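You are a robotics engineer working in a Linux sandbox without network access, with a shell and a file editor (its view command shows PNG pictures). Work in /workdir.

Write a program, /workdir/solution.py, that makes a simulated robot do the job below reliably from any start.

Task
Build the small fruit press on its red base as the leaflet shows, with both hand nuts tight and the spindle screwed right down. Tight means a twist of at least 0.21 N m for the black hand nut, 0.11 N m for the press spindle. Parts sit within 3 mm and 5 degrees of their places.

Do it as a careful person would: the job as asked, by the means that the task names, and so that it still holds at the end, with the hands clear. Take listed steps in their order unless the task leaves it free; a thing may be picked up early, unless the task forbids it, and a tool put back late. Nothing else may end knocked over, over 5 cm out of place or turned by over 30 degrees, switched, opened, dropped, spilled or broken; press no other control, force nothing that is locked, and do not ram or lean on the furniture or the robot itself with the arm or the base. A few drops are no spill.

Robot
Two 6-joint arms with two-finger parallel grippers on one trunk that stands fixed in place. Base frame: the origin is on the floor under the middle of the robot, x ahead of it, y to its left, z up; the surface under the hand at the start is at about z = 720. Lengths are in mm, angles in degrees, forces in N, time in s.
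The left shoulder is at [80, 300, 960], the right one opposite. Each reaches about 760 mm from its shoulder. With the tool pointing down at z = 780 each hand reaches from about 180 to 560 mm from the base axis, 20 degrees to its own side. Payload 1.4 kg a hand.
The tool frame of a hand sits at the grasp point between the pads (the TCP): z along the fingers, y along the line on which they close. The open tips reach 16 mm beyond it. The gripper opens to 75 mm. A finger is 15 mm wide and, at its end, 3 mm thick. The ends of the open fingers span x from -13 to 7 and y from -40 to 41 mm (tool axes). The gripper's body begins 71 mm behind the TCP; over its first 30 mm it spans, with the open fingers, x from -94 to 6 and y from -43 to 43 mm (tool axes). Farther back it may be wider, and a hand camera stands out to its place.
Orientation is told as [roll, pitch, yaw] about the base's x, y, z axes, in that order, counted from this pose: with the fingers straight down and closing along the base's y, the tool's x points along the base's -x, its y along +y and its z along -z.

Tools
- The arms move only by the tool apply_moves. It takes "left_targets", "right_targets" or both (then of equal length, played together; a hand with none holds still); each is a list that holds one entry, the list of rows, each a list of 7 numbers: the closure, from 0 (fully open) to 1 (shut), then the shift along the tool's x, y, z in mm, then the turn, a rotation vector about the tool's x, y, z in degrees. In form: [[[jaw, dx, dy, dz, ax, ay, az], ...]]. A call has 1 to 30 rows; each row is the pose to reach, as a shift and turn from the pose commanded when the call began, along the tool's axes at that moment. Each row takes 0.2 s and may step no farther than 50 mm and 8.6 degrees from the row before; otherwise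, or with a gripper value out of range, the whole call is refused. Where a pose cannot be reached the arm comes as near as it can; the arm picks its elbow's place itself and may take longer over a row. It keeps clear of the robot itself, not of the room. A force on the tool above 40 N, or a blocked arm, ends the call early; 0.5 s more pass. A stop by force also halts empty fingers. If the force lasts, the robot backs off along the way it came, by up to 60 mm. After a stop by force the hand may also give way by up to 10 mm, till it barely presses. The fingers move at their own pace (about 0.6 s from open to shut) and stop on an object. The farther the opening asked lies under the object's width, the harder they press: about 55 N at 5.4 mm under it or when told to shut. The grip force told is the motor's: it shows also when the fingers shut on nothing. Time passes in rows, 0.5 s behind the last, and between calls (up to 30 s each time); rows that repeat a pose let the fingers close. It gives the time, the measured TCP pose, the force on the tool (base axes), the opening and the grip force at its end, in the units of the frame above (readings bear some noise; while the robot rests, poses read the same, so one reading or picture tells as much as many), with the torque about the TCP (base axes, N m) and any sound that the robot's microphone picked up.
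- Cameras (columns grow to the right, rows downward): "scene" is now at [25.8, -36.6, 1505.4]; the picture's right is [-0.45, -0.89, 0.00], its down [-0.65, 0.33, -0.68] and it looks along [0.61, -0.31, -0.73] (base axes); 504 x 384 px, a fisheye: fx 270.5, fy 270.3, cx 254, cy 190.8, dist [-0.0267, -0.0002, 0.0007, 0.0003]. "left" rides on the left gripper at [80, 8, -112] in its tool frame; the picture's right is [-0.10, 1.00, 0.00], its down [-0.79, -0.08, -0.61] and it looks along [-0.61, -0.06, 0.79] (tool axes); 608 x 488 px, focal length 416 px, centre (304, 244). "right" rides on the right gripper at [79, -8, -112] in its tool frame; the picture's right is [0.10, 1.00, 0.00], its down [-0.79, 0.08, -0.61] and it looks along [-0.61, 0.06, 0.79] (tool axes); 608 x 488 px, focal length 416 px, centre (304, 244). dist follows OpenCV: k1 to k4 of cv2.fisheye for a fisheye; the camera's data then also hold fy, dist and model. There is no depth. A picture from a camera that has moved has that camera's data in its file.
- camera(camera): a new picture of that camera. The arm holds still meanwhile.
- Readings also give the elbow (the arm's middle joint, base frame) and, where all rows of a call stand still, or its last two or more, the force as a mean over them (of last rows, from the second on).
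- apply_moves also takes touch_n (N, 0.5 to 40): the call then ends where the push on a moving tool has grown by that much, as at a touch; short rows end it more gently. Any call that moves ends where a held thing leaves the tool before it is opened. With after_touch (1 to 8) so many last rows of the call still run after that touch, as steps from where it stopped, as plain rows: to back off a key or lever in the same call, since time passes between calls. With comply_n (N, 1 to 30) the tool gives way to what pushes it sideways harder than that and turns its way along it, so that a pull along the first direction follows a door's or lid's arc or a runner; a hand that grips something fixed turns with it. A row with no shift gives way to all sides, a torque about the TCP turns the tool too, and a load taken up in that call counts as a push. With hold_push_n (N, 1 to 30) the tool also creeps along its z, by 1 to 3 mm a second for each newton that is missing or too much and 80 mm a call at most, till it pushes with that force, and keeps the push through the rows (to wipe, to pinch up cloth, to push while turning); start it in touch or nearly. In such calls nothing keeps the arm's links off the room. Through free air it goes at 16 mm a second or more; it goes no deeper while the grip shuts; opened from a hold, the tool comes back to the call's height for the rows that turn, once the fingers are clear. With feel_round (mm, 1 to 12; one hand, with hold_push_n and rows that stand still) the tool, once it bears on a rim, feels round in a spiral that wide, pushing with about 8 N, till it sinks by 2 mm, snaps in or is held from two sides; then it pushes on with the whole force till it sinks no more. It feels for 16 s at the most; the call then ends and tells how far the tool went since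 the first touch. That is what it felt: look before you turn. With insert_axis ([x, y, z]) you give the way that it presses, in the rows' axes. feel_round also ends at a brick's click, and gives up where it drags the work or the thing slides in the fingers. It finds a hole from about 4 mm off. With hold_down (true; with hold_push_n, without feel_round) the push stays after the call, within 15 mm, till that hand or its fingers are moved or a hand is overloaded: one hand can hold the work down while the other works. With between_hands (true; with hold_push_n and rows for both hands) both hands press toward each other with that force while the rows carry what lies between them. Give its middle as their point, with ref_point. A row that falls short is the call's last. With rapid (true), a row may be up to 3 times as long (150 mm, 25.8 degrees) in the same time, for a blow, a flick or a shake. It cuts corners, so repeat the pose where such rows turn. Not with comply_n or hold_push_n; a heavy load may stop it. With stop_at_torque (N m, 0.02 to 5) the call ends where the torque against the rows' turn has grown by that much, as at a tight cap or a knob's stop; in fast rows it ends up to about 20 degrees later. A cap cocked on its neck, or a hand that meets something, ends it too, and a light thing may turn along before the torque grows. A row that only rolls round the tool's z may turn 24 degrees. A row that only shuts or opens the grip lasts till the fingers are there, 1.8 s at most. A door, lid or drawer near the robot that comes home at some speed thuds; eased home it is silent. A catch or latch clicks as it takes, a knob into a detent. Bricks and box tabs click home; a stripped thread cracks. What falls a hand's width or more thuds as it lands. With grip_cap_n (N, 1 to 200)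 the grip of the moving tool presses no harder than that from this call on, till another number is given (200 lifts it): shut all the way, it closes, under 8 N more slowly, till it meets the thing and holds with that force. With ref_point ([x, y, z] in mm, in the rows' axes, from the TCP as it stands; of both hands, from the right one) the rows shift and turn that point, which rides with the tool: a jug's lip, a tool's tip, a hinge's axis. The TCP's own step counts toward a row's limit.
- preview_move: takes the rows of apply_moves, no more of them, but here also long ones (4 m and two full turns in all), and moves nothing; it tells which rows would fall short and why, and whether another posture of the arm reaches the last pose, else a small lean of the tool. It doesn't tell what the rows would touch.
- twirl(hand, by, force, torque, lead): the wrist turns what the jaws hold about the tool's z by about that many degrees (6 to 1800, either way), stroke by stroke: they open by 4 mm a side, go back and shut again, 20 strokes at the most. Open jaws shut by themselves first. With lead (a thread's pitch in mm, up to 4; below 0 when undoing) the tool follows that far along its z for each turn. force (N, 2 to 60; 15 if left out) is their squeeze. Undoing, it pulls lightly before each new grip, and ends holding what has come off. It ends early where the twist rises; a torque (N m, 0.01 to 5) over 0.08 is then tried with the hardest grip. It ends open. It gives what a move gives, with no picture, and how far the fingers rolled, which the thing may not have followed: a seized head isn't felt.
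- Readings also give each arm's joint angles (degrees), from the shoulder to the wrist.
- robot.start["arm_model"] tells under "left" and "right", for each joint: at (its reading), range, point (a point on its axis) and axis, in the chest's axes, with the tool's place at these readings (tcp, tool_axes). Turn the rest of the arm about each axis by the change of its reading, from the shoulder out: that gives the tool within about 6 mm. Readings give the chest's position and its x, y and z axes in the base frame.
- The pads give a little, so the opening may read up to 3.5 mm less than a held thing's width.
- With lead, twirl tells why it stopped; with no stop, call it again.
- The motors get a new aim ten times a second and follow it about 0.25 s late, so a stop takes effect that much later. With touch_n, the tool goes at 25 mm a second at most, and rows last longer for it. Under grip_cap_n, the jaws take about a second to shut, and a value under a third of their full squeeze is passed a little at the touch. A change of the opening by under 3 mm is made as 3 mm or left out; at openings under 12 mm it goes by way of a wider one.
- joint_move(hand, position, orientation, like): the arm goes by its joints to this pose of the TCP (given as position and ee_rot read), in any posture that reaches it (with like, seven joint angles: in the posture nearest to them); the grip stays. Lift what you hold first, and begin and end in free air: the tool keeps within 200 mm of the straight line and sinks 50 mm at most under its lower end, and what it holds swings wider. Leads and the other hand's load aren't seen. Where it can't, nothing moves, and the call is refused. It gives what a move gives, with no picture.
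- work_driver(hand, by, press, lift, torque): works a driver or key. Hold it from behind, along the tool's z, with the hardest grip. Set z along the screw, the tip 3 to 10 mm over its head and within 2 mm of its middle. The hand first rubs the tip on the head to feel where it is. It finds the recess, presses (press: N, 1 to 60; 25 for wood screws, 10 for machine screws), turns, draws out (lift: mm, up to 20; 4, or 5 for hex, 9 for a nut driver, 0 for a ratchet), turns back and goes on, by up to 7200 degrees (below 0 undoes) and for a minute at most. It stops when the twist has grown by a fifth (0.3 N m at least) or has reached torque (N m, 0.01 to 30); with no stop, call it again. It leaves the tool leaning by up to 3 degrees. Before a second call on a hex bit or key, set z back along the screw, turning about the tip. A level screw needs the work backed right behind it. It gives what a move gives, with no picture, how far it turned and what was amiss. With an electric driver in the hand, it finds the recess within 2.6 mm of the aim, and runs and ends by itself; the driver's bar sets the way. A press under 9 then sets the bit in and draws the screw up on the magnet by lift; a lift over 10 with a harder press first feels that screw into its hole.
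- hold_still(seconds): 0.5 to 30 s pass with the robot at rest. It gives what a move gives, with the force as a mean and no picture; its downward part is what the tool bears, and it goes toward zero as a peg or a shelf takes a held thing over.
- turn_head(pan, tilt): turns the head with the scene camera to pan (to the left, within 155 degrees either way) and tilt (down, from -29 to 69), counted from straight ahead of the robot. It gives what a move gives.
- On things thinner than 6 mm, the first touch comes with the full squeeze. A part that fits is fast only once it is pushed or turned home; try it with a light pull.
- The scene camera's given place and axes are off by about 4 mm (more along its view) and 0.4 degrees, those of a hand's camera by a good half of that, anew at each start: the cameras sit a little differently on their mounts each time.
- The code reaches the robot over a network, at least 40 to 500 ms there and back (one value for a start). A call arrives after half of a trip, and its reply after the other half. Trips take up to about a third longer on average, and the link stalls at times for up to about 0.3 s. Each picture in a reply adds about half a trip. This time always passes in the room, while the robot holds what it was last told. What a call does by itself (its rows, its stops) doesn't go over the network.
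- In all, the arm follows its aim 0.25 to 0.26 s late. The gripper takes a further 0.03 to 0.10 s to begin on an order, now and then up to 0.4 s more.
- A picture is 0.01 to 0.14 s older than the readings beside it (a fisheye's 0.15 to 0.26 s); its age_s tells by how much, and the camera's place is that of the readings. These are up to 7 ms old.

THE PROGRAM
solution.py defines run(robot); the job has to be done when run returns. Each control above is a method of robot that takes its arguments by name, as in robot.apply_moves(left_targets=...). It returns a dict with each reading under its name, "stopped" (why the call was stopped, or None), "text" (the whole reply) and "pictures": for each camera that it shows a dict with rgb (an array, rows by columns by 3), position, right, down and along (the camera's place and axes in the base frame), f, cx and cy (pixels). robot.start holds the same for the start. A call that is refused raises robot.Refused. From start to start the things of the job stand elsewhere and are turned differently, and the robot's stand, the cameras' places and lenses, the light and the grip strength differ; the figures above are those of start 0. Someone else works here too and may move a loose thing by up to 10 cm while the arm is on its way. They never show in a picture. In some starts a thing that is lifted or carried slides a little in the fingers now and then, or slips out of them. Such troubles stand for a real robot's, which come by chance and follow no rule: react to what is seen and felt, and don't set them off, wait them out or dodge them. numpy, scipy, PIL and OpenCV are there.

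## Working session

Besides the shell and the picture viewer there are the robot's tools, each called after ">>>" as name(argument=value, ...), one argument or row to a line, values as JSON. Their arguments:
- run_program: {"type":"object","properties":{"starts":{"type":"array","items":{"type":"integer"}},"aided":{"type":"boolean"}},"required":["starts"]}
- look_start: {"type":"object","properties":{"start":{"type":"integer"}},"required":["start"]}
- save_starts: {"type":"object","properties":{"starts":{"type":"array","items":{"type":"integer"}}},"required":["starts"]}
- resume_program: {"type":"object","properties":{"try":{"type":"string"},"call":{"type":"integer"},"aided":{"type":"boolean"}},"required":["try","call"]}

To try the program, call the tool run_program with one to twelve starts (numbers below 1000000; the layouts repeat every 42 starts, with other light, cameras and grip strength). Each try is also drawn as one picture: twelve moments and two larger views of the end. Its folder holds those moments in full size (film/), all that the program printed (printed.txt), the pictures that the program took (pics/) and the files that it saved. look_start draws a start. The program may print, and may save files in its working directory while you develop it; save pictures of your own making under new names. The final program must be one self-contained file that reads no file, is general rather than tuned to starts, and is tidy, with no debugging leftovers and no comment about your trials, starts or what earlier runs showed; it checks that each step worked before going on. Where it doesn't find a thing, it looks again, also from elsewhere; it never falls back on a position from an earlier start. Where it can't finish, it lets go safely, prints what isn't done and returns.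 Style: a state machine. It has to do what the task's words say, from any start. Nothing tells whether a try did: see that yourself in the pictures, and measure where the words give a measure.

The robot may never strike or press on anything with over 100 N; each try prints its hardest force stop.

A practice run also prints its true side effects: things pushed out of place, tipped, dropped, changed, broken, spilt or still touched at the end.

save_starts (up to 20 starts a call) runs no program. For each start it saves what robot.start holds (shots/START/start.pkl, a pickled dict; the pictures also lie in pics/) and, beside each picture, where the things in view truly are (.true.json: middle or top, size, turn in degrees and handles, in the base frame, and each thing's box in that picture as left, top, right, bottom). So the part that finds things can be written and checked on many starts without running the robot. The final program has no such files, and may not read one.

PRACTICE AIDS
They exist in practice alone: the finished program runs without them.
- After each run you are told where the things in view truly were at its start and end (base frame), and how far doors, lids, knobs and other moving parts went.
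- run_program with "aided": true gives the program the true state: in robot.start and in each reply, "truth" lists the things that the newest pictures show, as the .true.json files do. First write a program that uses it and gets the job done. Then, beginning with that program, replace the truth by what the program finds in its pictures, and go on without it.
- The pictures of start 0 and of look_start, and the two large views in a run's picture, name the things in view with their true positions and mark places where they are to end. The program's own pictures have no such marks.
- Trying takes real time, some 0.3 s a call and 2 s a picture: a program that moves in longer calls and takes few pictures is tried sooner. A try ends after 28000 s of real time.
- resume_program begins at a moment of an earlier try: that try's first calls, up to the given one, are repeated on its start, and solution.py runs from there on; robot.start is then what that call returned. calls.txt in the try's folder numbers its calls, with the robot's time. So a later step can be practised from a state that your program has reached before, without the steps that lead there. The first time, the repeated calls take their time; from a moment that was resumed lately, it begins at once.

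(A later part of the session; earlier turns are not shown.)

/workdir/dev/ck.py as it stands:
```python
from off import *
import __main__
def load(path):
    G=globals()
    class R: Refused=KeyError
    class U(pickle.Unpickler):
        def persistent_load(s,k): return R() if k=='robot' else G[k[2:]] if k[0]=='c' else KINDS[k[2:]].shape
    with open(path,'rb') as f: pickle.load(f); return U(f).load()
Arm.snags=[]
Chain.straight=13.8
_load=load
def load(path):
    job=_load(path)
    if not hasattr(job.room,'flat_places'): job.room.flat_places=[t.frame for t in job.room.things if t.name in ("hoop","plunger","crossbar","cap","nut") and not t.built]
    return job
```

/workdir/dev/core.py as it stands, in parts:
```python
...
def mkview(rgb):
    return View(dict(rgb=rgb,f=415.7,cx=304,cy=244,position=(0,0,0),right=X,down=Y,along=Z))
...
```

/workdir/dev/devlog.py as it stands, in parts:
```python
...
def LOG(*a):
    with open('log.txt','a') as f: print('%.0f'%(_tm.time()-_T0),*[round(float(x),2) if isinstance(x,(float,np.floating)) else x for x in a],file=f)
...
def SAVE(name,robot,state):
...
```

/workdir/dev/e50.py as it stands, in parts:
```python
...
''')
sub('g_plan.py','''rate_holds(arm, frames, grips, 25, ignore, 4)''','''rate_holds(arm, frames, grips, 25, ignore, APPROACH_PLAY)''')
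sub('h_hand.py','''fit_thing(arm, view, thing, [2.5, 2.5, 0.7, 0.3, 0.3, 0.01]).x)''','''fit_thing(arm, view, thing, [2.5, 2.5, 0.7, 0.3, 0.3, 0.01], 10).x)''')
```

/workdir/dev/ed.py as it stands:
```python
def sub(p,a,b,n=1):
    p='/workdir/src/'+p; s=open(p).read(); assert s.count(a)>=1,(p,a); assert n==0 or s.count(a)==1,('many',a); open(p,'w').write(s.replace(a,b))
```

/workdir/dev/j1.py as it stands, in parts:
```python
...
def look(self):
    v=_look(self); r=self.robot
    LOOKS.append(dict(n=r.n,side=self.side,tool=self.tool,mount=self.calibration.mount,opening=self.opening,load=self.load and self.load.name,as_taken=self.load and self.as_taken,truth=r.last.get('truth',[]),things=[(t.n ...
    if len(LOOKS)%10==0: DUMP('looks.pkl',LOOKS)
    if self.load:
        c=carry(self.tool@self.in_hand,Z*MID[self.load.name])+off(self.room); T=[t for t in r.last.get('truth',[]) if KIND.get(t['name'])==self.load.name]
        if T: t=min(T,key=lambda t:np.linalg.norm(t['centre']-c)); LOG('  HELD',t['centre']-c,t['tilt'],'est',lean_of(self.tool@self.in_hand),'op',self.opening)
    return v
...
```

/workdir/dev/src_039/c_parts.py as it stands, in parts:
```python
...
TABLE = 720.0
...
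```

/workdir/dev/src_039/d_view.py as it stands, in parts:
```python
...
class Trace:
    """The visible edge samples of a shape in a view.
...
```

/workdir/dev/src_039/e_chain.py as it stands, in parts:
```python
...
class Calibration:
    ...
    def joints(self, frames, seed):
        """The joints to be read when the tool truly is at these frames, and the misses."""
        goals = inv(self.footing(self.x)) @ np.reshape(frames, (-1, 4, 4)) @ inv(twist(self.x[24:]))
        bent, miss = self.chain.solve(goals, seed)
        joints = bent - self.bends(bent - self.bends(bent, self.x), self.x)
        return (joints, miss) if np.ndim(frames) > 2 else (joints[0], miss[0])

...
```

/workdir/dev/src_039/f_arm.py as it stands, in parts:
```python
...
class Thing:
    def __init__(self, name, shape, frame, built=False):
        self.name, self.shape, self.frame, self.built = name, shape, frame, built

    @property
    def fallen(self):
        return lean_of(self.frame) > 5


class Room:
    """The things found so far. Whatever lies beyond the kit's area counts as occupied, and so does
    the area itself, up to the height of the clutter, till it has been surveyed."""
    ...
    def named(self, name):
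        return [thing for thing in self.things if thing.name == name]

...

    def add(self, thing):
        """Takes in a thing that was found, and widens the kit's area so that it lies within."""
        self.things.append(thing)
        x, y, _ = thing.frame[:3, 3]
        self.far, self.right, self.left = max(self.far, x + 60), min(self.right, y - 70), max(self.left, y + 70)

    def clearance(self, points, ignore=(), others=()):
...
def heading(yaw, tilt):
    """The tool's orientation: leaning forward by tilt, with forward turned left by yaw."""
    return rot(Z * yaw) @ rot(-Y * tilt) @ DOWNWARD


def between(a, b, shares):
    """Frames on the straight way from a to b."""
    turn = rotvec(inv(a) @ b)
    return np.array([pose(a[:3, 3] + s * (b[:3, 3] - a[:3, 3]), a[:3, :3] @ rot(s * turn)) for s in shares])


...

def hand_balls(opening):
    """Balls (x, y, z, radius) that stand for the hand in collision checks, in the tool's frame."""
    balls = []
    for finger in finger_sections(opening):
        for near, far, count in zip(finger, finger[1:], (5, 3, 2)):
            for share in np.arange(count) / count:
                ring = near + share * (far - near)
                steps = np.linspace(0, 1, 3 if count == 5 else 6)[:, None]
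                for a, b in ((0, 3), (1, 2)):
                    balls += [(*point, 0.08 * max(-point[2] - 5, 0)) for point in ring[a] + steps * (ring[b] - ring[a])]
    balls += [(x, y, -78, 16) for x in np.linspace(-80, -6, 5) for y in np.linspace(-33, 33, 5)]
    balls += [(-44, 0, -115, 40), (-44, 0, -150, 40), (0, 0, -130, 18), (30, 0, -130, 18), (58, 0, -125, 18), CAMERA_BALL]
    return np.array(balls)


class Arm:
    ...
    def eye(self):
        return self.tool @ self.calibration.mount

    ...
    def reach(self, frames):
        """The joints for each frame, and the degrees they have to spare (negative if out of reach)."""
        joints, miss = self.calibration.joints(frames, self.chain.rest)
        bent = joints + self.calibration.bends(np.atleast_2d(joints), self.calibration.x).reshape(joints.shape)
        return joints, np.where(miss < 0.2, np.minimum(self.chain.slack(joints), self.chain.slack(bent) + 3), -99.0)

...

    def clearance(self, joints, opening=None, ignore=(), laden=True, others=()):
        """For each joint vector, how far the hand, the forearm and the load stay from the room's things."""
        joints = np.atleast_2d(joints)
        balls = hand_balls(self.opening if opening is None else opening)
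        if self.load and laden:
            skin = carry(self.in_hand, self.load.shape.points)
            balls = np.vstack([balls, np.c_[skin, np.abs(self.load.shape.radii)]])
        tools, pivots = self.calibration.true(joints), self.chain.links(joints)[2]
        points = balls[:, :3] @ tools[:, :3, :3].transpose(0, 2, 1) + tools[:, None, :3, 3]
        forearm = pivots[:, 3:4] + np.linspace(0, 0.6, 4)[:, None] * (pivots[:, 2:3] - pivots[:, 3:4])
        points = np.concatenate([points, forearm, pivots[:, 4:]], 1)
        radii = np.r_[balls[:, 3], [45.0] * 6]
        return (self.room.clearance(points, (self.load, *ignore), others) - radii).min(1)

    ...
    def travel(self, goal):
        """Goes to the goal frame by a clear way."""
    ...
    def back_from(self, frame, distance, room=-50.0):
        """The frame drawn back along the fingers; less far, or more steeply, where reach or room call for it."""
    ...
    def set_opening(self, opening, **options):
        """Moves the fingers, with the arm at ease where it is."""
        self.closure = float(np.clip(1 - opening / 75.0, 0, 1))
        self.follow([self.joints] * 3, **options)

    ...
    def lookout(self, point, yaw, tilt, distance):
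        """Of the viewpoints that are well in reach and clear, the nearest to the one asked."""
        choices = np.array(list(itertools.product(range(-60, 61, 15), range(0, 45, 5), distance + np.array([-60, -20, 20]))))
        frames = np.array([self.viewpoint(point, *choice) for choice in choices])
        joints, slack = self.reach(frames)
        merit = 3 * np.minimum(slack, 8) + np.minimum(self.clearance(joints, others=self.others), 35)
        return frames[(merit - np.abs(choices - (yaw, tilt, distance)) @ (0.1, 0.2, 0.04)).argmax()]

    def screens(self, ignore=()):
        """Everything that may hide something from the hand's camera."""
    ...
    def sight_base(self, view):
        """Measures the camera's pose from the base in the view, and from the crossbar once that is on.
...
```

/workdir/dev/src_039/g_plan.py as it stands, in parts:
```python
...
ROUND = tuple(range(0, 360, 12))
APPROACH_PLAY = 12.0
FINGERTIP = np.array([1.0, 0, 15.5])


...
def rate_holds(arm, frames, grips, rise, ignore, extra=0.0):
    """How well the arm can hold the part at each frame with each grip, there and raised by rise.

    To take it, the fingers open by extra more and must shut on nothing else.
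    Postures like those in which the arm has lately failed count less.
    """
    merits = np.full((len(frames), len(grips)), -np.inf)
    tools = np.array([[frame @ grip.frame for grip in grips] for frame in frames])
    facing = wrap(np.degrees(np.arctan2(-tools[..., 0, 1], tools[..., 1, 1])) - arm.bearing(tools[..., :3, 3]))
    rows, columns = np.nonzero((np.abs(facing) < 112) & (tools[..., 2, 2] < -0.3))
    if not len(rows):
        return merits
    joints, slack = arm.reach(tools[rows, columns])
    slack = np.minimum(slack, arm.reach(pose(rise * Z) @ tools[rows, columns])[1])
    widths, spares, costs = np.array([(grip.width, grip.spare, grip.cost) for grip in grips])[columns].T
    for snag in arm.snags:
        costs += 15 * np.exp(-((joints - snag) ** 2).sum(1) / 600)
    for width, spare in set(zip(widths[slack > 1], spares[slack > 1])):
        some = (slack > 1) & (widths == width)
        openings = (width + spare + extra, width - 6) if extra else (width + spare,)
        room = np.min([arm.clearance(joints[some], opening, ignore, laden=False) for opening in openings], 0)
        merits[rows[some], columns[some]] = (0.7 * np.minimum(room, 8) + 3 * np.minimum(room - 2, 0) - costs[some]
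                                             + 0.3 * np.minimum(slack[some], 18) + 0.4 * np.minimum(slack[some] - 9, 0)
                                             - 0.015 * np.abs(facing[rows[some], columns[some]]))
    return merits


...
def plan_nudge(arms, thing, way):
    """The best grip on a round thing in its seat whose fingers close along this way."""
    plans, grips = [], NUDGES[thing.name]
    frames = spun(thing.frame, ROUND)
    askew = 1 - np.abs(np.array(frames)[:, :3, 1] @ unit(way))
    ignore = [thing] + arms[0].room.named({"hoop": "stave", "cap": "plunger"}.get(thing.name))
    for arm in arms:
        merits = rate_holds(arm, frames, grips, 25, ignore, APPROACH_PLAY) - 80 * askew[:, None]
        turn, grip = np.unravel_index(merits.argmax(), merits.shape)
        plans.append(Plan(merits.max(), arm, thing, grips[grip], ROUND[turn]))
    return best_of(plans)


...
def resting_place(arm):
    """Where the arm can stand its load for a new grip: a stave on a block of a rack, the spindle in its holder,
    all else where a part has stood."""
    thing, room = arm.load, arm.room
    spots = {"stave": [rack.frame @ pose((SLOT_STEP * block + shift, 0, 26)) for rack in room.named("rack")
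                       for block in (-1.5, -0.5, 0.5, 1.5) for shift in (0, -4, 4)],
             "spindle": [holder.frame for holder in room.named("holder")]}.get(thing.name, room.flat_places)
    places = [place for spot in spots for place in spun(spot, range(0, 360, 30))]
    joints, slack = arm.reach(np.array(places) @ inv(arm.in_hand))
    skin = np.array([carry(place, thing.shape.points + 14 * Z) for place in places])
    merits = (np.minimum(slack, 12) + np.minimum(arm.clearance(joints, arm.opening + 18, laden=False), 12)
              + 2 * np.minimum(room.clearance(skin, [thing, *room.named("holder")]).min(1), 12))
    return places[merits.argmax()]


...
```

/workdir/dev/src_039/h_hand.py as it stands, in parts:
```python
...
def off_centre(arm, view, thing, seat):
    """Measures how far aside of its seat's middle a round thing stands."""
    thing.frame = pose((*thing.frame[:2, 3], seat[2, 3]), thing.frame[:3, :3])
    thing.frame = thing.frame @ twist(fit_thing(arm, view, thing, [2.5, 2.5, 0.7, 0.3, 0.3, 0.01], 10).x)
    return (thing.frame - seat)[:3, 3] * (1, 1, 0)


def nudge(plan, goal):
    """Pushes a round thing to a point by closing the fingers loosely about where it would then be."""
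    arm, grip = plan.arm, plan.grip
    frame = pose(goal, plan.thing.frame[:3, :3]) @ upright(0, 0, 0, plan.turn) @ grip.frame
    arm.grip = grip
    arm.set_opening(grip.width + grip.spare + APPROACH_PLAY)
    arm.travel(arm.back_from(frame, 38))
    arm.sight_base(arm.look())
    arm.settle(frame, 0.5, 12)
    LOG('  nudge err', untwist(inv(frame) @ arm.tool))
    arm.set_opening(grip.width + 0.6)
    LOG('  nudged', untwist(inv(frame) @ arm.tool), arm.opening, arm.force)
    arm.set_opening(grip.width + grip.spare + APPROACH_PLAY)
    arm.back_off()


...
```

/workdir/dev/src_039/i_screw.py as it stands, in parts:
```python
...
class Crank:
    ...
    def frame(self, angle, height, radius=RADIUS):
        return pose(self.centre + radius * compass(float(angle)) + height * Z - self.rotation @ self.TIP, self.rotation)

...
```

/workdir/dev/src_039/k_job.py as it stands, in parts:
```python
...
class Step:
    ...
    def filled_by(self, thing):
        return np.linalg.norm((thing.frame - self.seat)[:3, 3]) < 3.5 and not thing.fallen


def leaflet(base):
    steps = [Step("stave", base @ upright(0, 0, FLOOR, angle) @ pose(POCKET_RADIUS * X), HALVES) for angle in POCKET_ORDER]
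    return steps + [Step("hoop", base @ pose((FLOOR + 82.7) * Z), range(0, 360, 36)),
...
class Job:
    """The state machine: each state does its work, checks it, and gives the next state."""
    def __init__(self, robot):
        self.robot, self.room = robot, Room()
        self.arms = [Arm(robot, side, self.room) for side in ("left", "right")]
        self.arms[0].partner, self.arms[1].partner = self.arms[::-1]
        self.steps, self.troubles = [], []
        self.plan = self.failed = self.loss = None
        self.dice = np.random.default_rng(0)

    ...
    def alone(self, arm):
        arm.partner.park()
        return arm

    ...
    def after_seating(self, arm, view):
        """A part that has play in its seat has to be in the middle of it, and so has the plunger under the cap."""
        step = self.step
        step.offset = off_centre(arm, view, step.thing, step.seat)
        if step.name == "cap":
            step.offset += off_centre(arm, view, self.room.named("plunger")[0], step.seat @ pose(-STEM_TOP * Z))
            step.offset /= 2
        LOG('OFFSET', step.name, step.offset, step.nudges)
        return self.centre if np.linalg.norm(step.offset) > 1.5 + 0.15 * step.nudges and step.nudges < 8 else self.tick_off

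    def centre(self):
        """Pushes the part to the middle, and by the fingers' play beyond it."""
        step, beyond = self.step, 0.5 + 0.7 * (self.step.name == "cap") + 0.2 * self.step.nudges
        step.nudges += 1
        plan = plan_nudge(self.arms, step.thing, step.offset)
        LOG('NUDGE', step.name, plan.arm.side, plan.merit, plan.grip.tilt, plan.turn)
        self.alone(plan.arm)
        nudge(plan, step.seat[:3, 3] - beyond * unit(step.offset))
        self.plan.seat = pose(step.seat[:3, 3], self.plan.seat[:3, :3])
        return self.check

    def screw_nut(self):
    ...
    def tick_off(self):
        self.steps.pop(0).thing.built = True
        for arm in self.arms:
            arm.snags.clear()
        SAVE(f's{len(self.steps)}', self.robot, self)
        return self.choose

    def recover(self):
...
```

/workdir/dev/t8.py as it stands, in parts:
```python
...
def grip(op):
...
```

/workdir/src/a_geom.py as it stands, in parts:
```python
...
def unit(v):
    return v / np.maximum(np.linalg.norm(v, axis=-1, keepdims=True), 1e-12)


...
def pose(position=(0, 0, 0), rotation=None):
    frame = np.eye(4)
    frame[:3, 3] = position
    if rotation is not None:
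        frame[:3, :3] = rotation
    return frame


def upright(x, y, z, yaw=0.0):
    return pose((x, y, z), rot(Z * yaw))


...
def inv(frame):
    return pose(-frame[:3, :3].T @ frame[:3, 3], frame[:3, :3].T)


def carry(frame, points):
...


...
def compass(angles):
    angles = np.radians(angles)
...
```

```bash
cd /workdir/dev && ls ../runs/03[6-9]*/cal.pkl | wc -l && (timeout 570 python3 q4.py '039_start5[0-5]' > /tmp/a0.txt & timeout 570 python3 q4.py '038_start4[4589]' > /tmp/a1.txt; wait); cat > e51.py <<'EOF'
from ed import sub
sub('f_arm.py','''    def clearance(self, joints, opening=None, ignore=(), laden=True, others=()):
        """For each joint vector, how far the hand, the forearm and the load stay from the room's things."""
''','''    def clearance(self, joints, opening=None, ignore=(), laden=True, others=(), berth=0.0):
        """For each joint vector, how far the hand, the forearm and the load stay from the room's things.

        The gripper's body counts as thicker by berth.
        """
''')
sub('f_arm.py','''        balls = hand_balls(self.opening if opening is None else opening)
''','''        balls = hand_balls(self.opening if opening is None else opening, berth)
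''')
sub('f_arm.py','def hand_balls(opening):','def hand_balls(opening, berth=0.0):')
sub('f_arm.py','''    balls += [(x, y, -78, 16) for''','''    balls += [(x, y, -78, 16 + berth) for''')
sub('g_plan.py','''opening, ignore, laden=False) for opening in openings], 0)''','''opening, ignore, False, berth=BERTH) for opening in openings], 0)''')
sub('g_plan.py','''APPROACH_PLAY = 12.0
''','''APPROACH_PLAY = 12.0
BERTH = 10.0
''')
EOF
python3 e51.py; cat /tmp/a0.txt /tmp/a1.txt | sed 's/\[[^]]*\]//g'
```

```text
22
50 Wr30:12 Wr35:8 Tl40:3 Wr5:11 Wl30:12 Wr30:-4 Wr30:-4 Tr10:3 Tr25:9 Tl30:6 hoor15:7 plur25:2 capr30:16 cror30:11 nutl25:15(l40/120) nutl20>:10 nutr30:15(r25/120) spil45:5 43
51 Wr30:12 Wr35:9 Wr40:4 Wr5:11 Wl25:12 Wr30:-3 Wr30:-3 Tr10:6 Tr25:9 Tl30:6 hoor15:7 plur20:4 capl30:16 cror30:11 nutl25:15(l35/120) nutl20>:9 nutr15:14(r20/140) spil45:5 42
52 Wr30:11 Wr35:8 Tl40:3 Wr10:9 Wl25:12 Wr35:-5 Wr35:-6 Wl45:-14 Tr20:8 Tl30:6 hoor15:7 plur25:2 capr30:16 cror35:10 nutl25:15(l35/120) nutr40:12(r30/120) spil45:5 34
53 Wr30:12 Wr35:8 Tl40:3 Wr10:9 Wl30:12 Wr30:-5 Wr30:-5 Tr10:-12 Wl20:6 Tl30:6 hoor15:7 plur25:2 capl30:16 cror35:9 nutl25:15(l35/120) nutl20>:9 nutr20:14(r30/120) spil40:7 39
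54 Wr30:12 Wr35:7 Tl40:3 Wr10:9 Wl30:12 Wr30:-5 Wr35:-6 Tr10:-12 Tr25:9 Tl30:5 hoor15:7 plur30:-3 capr35:12 cror35:5 nutl30:15(l40/120) nutr40:12(r30/120) spil45:4 26
55 Wr30:10 Wr35:8 Tr40:4 Wr10:8 Wl25:12 Wr35:-5 Wr35:-6 Wl45:-15 Wl20:6 Tl30:6 hoor15:7 plur30:-3 capl30:16 cror35:8 nutl25:15(l35/120) nutl20>:8 nutr35:13(r30/120) spil45:5 32
44 Wr30:12 Wr30:11 Wr40:5 Wr5:11 Wl30:12 Wr30:-2 Wr30:-3 Tr10:6 Wl20:6 Tl30:6 hoor15:7 plur20:4 capl30:16 cror30:12 nutl25:15(l35/120) nutl0>:9 nutr15:14(r20/140) spil45:5 44
45 Wr30:11 Wr35:7 Tr40:4 Wr10:10 Wl25:12 Wr30:-4 Wr30:-5 Tr10:-1 Wl20:6 Tl30:6 hoor15:7 plur25:2 capl30:16 cror35:11 nutl25:15(l35/120) nutl20>:9 nutr20:14(r25/120) spil45:6 39
48 Wr30:12 Wr35:8 Wl10:3 Wr10:10 Wl25:12 Wr30:-3 Wr30:-4 Tr10:2 Wl20:6 Tl25:8 hoor15:7 plur20:3 capl30:16 cror30:11 nutl20:16(l30/120) nutl20>:9 nutr15:14(r20/140) spil40:8 40
49 Wr30:12 Wr35:9 Wr40:3 Wr10:10 Wl30:12 Wr30:-4 Wr30:-4 Tr10:3 Tr25:9 Tl30:5 hoor15:6 plur25:-0 capr35:15 cror35:11 nutl30:15(l40/120) nutr40:12(r25/120) spil45:4 34
```

```bash
cd /workdir/dev && (timeout 570 python3 q4.py '039_start5[0-5]' > /tmp/b0.txt & timeout 570 python3 q4.py '038_start4[4589]' > /tmp/b1.txt; wait); cat /tmp/b0.txt /tmp/b1.txt | sed 's/\[[^]]*\]//g'
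```

```text
50 Wr30:12 Wr35:6 Wr45:2 Tl50:-0 Wl30:12 Wr30:-4 Wr35:-5 Wl50:-16 Tr30:5 Wr20:6 hoor15:6 plur25:2 capr30:16 cror30:11 nutl25:15(l40/120) nutl20>:10 nutr30:15(r25/120) spil45:5 41
51 Wr30:12 Wr35:9 Wr45:2 Wr5:5 Wl25:12 Wr30:-3 Wr35:-6 Wr0:-10 Tr25:9 Tl30:6 hoor15:6 plur20:4 capl30:16 cror30:11 nutl25:15(l35/120) nutl20>:9 nutr35:14(r20/140) spil45:5 45
52 Wr30:11 Wr35:8 Tr45:0 Tl45:-0 Wl25:12 Wr35:-5 Wr35:-6 Wl45:-14 Tr20:8 Tl30:5 hoor15:6 plur25:2 capr30:16 cror35:10 nutl25:15(l35/120) nutr40:12(r30/120) spil45:5 34
53 Wr30:12 Wr30:9 Tl50:-1 Tl50:-0 Wl25:12 Wr30:-5 Wr35:-6 Wl45:-12 Tr20:9 Tl30:6 hoor15:7 plur25:2 capl30:16 cror35:9 nutl25:15(l35/120) nutl20>:9 nutr20:14(r30/120) spil40:7 41
54 Wr30:12 Wr35:9 Tl50:-1 Tl50:-0 Wl30:12 Wr30:-5 Wr35:-6 Wl50:-17 Tr25:9 Wr20:6 hoor15:6 plur30:-3 capr35:12 cror40:4 nutl30:15(l40/120) nutr40:12(r30/120) spil45:4 30
55 Wr30:11 Wr40:6 Tr45:-1 Tl50:-0 Wr10:11 Wr35:-5 Wr35:-6 Wl45:-15 Wl25:3 Tl30:6 hoor15:6 plur30:-3 capl30:16 cror35:8 nutl25:15(l35/120) nutl20>:8 nutr35:13(r30/120) spil45:5 35
44 Wr30:11 Wr35:7 Wr45:2 Wr5:6 Wl30:12 Wr30:-2 Wr35:-5 Wr0:-10 Wl20:6 Tl30:6 hoor15:6 plur20:4 capl30:16 cror30:12 nutl25:15(l35/120) nutl0>:9 nutr15:14(r20/140) spil45:5 42
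45 Wr30:13 Wr30:10 Wr45:1 Wr5:3 Wl25:12 Wr30:-4 Wr35:-5 Wl45:-13 Wl20:6 Tl30:6 hoor15:6 plur25:2 capl30:16 cror35:11 nutl25:15(l35/120) nutl20>:9 nutr20:14(r25/120) spil45:6 43
48 Wr30:12 Wr30:10 Wr45:2 Wr0:7 Wl25:12 Wr30:-3 Wr35:-6 Wl45:-11 Wl20:6 Tl30:6 hoor15:6 plur20:3 capl30:16 cror30:11 nutl20:16(l30/120) nutl20>:9 nutr15:14(r20/140) spil40:8 40
49 Wr30:12 Wr35:9 Wr45:2 Wr5:3 Wl30:12 Wr30:-4 Wr35:-6 Wl50:-16 Tr25:9 Tl30:5 hoor15:6 plur25:-0 capr35:15 cror35:11 nutl30:15(l40/120) nutr40:12(r25/120) spil45:4 36
```

```bash
cd /workdir; for s in 50 53; do grep -E "twist|  push" -B1 runs/039_start$s/log.txt | grep -v TEXT | cut -c1-130 | head -40; done
```

```text
1390   stroke 18 -71.8 -0.17 [-0.04  0.   -0.01] 29.4
1392   twist 3.0 0.71 [-0.18  0.32  0.44]
1394   twist 6.0 3.35 [-0.01  0.15  0.41]
1395   twist 9.0 6.19 [-0.06  0.2   0.46]
1396   twist 12.0 8.47 [0.15 0.28 0.58]
--
1780   stroke 18 -84.58 0.42 [ 0.03  0.04 -0.07] 29.2
1783   twist 3.0 0.66 [0.04 0.19 0.32]
1784   twist 6.0 2.96 [0.08 0.15 0.38]
1786   twist 9.0 5.78 [0.14 0.   0.53]
1787   twist 12.0 8.19 [0.1  0.02 0.55]
--
1907   crank -40.91 0.87 47.33 [-18.59 -13.77   5.46] [-2.  -5.5  0.8]
1909   push 4 0.74 [-18.81 -13.57   5.71] [ 2.1 -3.9  3.1] 0.09
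1911   push 7 7.27 [-20.39 -11.42   5.67] [ 2.8 -6.1  1.3] 0.14
1913   push 10 15.39 [-21.75  -8.41   5.87] [ 5.3 -8.5  1.7] 0.21
1915   push 12 21.42 [-22.2   -5.99   6.34] [  3.2 -11.4  -0.8] 0.25
1454   stroke 18 -57.7 0.08 [ 0.26 -0.08  0.03] 31.2
1457   twist 3.0 1.06 [0.04 0.07 0.27]
1458   twist 6.0 3.34 [-0.05  0.06  0.33]
1459   twist 9.0 5.88 [-0.02  0.01  0.55]
1460   twist 12.0 8.22 [-0.17  0.06  0.46]
--
1866   stroke 18 -101.68 0.35 [ 0.17 -0.05  0.03] 29.1
1870   twist 3.0 1.13 [0.16 0.19 0.24]
1871   twist 6.0 3.72 [0.14 0.35 0.35]
1872   twist 9.0 6.77 [ 0.2  -0.04  0.43]
1874   twist 12.0 9.42 [ 0.42 -0.17  0.5 ]
--
2000   crank -31.04 0.4 38.06 [-19.51 -14.66   6.72] [-0.3 -5.1 -0.5]
2002   push 4 1.64 [-20.06 -14.19   6.73] [ 1.9 -3.6 -0.5] 0.09
2004   push 7 8.13 [-22.05 -12.12   6.57] [ 2.8 -5.7  1. ] 0.15
2006   push 10 16.63 [-24.34  -9.     6.12] [ 5.1 -8.3  1.6] 0.23
```

```bash
cd /workdir/dev && cat > e52.py <<'EOF'
from ed import sub
sub('g_plan.py','''BERTH = 10.0
''','')
sub('g_plan.py','''        room = np.min([arm.clearance(joints[some], opening, ignore, False, berth=BERTH) for opening in openings], 0)
''','''        room = np.min([arm.clearance(joints[some], gap, ignore, laden=False, berth=arm.room.berth) for gap in openings], 0)
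''')
sub('g_plan.py','''    merits = (np.minimum(slack, 12) + np.minimum(arm.clearance(joints, arm.opening + 18, laden=False), 12)
              + 2 * np.minimum(room.clearance(skin, [thing, *room.named("holder")]).min(1), 12))
''','''    gaps = arm.clearance(joints, arm.opening + 18, laden=False, berth=room.berth)
    merits = (np.minimum(slack, 12) + np.minimum(gaps, 12)
              + 2 * np.minimum(room.clearance(skin, [thing, *room.named("holder")]).min(1), 12))
''')
sub('f_arm.py','''    def add(self, thing):
        """Takes in''','''    @property
    def berth(self):
        """How much farther a gripper's body keeps off once the hoop is on, which shifts at a touch."""
        return 10.0 * any(hoop.built for hoop in self.named("hoop"))

    def add(self, thing):
        """Takes in''')
EOF
python3 e52.py
cat > q22.py <<'EOF'
from ck import *
import core,time
for fn in sorted(glob.glob(f'/workdir/runs/{sys.argv[1]}/s[01].pkl')):
    job=load(fn); thing=job.room.named('hoop')[0]; out=[]; t0=time.time()
    for a in job.arms: a.joints=a.reach(pose((240, a.outward * 480, TABLE + 310), heading(a.outward * 45, 10)))[0]
    for a in range(0,180,15):
        p=plan_nudge(job.arms,thing,compass(float(a))); f=thing.frame@upright(0,0,0,p.turn)@p.grip.frame; arm=p.arm; arm.opening=33.7
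        b=arm.back_from(f,38); c=arm.clearance(arm.reach(between(f,b,np.linspace(0,1,5)))[0],ignore=[thing]+job.room.named('stave'))
        out.append('%s%d@%d:%.0f/%.0f c%d'%(p.arm.side[0],p.grip.tilt,np.degrees(np.arctan2(*(f-thing.frame)[1::-1,3])),p.merit,np.degrees(np.arccos(abs(f[:3,1]@compass(float(a))))),c.min()))
    print(fn[-11:],' '.join(out),'%.1f'%(time.time()-t0),flush=True)
    for arm in job.arms:
      for yaw in (0,35,-35):
        for tilt,dist in((25,260),(10,240)):
          f=arm.lookout(carry(thing.frame,thing.shape.middle),yaw,tilt,dist); arm.joints=arm.reach(f)[0]; v=mkview(np.zeros((488,608,3),'u1')); arm.bias=np.eye(4)
          print(arm.side,yaw,tilt,int(np.linalg.norm(arm.eye[:3,3]-thing.frame[:3,3])),[len(Trace(v,t.shape,inv(arm.eye)@t.frame,arm.screens([t])).points) for t in (thing,job.room.base,job.room.named('crossbar')[0])],end='; ')
      arm.joints=arm.reach(pose((240, arm.outward * 480, TABLE + 310), heading(arm.outward * 45, 10)))[0]; print()
EOF
python3 q22.py '039_start50'
```

```text
rt50/s0.pkl r0@173:-34/6 c-8 r0@173:-39/21 c-8 r20@-141:-39/12 c-10 l35@-120:-34/21 c-7 l35@-120:-29/6 c-7 l35@-120:-29/9 c-7 r35@108:-32/12 c-8 r35@120:-29/9 c-7 r35@120:-28/6 c-7 r30@131:-31/9 c-7 r20@141:-34/12 c-8 r0@173:-35/9 c-8 11.8
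left 0 25 285 [115, 85, 87]; left 0 10 265 [134, 73, 86]; left 35 25 286 [118, 159, 95]; left 35 10 265 [133, 92, 91]; left -35 25 285 [115, 85, 87]; left -35 10 265 [134, 73, 86]; 
right 0 25 286 [105, 109, 90]; right 0 10 265 [117, 88, 85]; right 35 25 286 [96, 83, 85]; right 35 10 265 [117, 88, 85]; right -35 25 286 [116, 147, 94]; right -35 10 265 [132, 101, 95]; 
rt50/s1.pkl l40@-169:-0/18 c8 l40@-169:4/3 c8 l35@-156:5/0 c3 l35@-156:2/15 c3 l40@-145:-4/18 c1 l40@-133:-13/21 c0 r40@133:-22/36 c0 r40@133:-12/21 c0 r40@145:-4/18 c1 r35@156:2/15 c3 r35@156:5/0 c3 r40@169:4/3 c8 11.2
left 0 25 287 [89, 106, 108]; left 0 10 265 [121, 97, 103]; left 35 25 287 [101, 144, 114]; left 35 10 266 [110, 127, 110]; left -35 25 287 [89, 106, 108]; left -35 10 265 [121, 97, 103]; 
right 0 25 287 [92, 123, 108]; right 0 10 268 [66, 110, 109]; right 35 25 287 [88, 84, 106]; right 35 10 268 [63, 52, 86]; right -35 25 287 [99, 160, 117]; right -35 10 268 [70, 159, 122]; 
```

```bash
cd /workdir/dev && cat > e53.py <<'EOF'
from ed import sub
sub('g_plan.py','- 80 * askew[:, None]','- 55 * askew[:, None]')
sub('k_job.py','''        return self.centre if np.linalg.norm(step.offset) > 1.5 + 0.15 * step.nudges and step.nudges < 8 else self.tick_off

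    def centre(self):
        """Pushes the part to the middle, and by the fingers' play beyond it."""
        step, beyond = self.step, 0.5 + 0.7 * (self.step.name == "cap") + 0.2 * self.step.nudges
        step.nudges += 1
        plan = plan_nudge(self.arms, step.thing, step.offset)
        LOG('NUDGE', step.name, plan.arm.side, plan.merit, plan.grip.tilt, plan.turn)
        self.alone(plan.arm)
        nudge(plan, step.seat[:3, 3] - beyond * unit(step.offset))
        self.plan.seat = pose(step.seat[:3, 3], self.plan.seat[:3, :3])
        return self.check
''','''        return self.centre if step.needs_nudge(1.5) else self.tick_off

    def centre(self):
        self.push_to_middle(self.step)
        self.plan.seat = pose(self.step.seat[:3, 3], self.plan.seat[:3, :3])
        return self.check

    def push_to_middle(self, step):
        """Aims beyond the middle by the play that the part has in the fingers."""
        beyond = 0.5 + 0.7 * (step.name == "cap") + 0.2 * min(step.nudges, 4)
        step.nudges += 1
        plan = plan_nudge(self.arms, step.thing, step.offset)
        LOG('NUDGE', step.name, plan.arm.side, plan.merit, plan.grip.tilt, plan.turn)
        self.alone(plan.arm)
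        nudge(plan, step.seat[:3, 3] - beyond * unit(step.offset))

    def review(self):
        """Before the spindle is in the way, looks if the hoop has stayed in the middle, and pushes it back if not."""
        arm, step = self.alone(self.plan.arm), self.done["hoop"]
        for yaw in (35, 0, -35):
            arm.travel(arm.lookout(carry(step.seat, step.thing.shape.middle), yaw * arm.outward, 25, 240))
            view = arm.look()
            if arm.sight_base(view):
                step.offset = off_centre(arm, view, step.thing, step.seat)
                LOG('OFFSET review', step.offset, step.nudges)
                if not step.needs_nudge(2.0):
                    break
                self.push_to_middle(step)
                return self.review
        return self.choose
''')
sub('k_job.py','''        return np.linalg.norm((thing.frame - self.seat)[:3, 3]) < 3.5 and not thing.fallen
''','''        return np.linalg.norm((thing.frame - self.seat)[:3, 3]) < 3.5 and not thing.fallen

    def needs_nudge(self, allowed):
        return np.linalg.norm(self.offset) > allowed + 0.1 * self.nudges and self.nudges < 10
''')
sub('k_job.py','''        self.steps.pop(0).thing.built = True
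        for arm in self.arms:
            arm.snags.clear()
        SAVE(f's{len(self.steps)}', self.robot, self)
        return self.choose
''','''        step = self.steps.pop(0)
        step.thing.built, self.done[step.name] = True, step
        for arm in self.arms:
            arm.snags.clear()
        SAVE(f's{len(self.steps)}', self.robot, self)
        return self.review if len(self.steps) == 1 else self.choose
''')
sub('k_job.py','''        self.steps, self.troubles = [], []
''','''        self.steps, self.done, self.troubles = [], {}, []
''')
EOF
python3 e53.py; grep -n "def off_centre" -A6 ../src/h_hand.py
cat > j3.py <<'EOF'
_tick=Job.tick_off
def tick_off(self):
    nxt=_tick(self)
    if len(self.steps)==4:
        st=self.done['hoop']; a=float(np.random.default_rng(int(abs(self.robot.start['left_position'][0]*100))).uniform(0,360)); way=compass(a)
        plan=plan_nudge(self.arms,st.thing,way); self.alone(plan.arm); LOG('SHOVE',way); nudge(plan,st.seat[:3,3]+4.5*way)
    return nxt
Job.tick_off=tick_off
EOF
cd ..; ./mk.sh dev/devlog.py dev/j1.py dev/j3.py; cd dev; python3 q22.py 039_start50 2>&1 | tail -3
```

```text
256:def off_centre(arm, view, thing, seat):
257-    """Measures how far aside of its seat's middle a round thing stands."""
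258-    thing.frame = pose((*thing.frame[:2, 3], seat[2, 3]), thing.frame[:3, :3])
259-    thing.frame = thing.frame @ twist(fit_thing(arm, view, thing, [2.5, 2.5, 0.7, 0.3, 0.3, 0.01], 10).x)
260-    return (thing.frame - seat)[:3, 3] * (1, 1, 0)
261-
262-
rt50/s1.pkl l40@-169:1/18 c8 l40@-169:4/3 c8 l35@-156:5/0 c3 l35@-156:3/15 c3 l35@-156:-2/30 c3 l40@-145:-9/33 c1 r40@133:-18/36 c0 r40@145:-9/33 c1 r40@145:-3/18 c1 r35@156:3/15 c3 r35@156:5/0 c3 r40@169:4/3 c8 10.0
left 0 25 287 [89, 106, 108]; left 0 10 265 [121, 97, 103]; left 35 25 287 [101, 144, 114]; left 35 10 266 [110, 127, 110]; left -35 25 287 [89, 106, 108]; left -35 10 265 [121, 97, 103]; 
right 0 25 287 [92, 123, 108]; right 0 10 268 [66, 110, 109]; right 35 25 287 [88, 84, 106]; right 35 10 268 [63, 52, 86]; right -35 25 287 [99, 160, 117]; right -35 10 268 [70, 159, 122]; 
```

```bash
cd /workdir/dev && cat > e54.py <<'EOF'
from ed import sub
sub('h_hand.py','''    frame = pose(goal, plan.thing.frame[:3, :3]) @ upright(0, 0, 0, plan.turn) @ grip.frame
''','''    pushed = pose(goal, plan.thing.frame[:3, :3])
    frame = pushed @ upright(0, 0, 0, plan.turn) @ grip.frame
''')
sub('h_hand.py','''    arm.set_opening(grip.width + 0.6)
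''','''    arm.set_opening(grip.width + 0.6)
    plan.thing.frame = pushed
''')
EOF
python3 e54.py; sed -i 's/nudge(plan,st.seat\[:3,3\]+4.5\*way)/nudge(plan,st.seat[:3,3]+4.5*way); st.thing.frame=st.seat/' j3.py; cd ..; ./mk.sh dev/devlog.py dev/j1.py dev/j3.py; cp -r src dev/src_041
```

```text
(no output)
```

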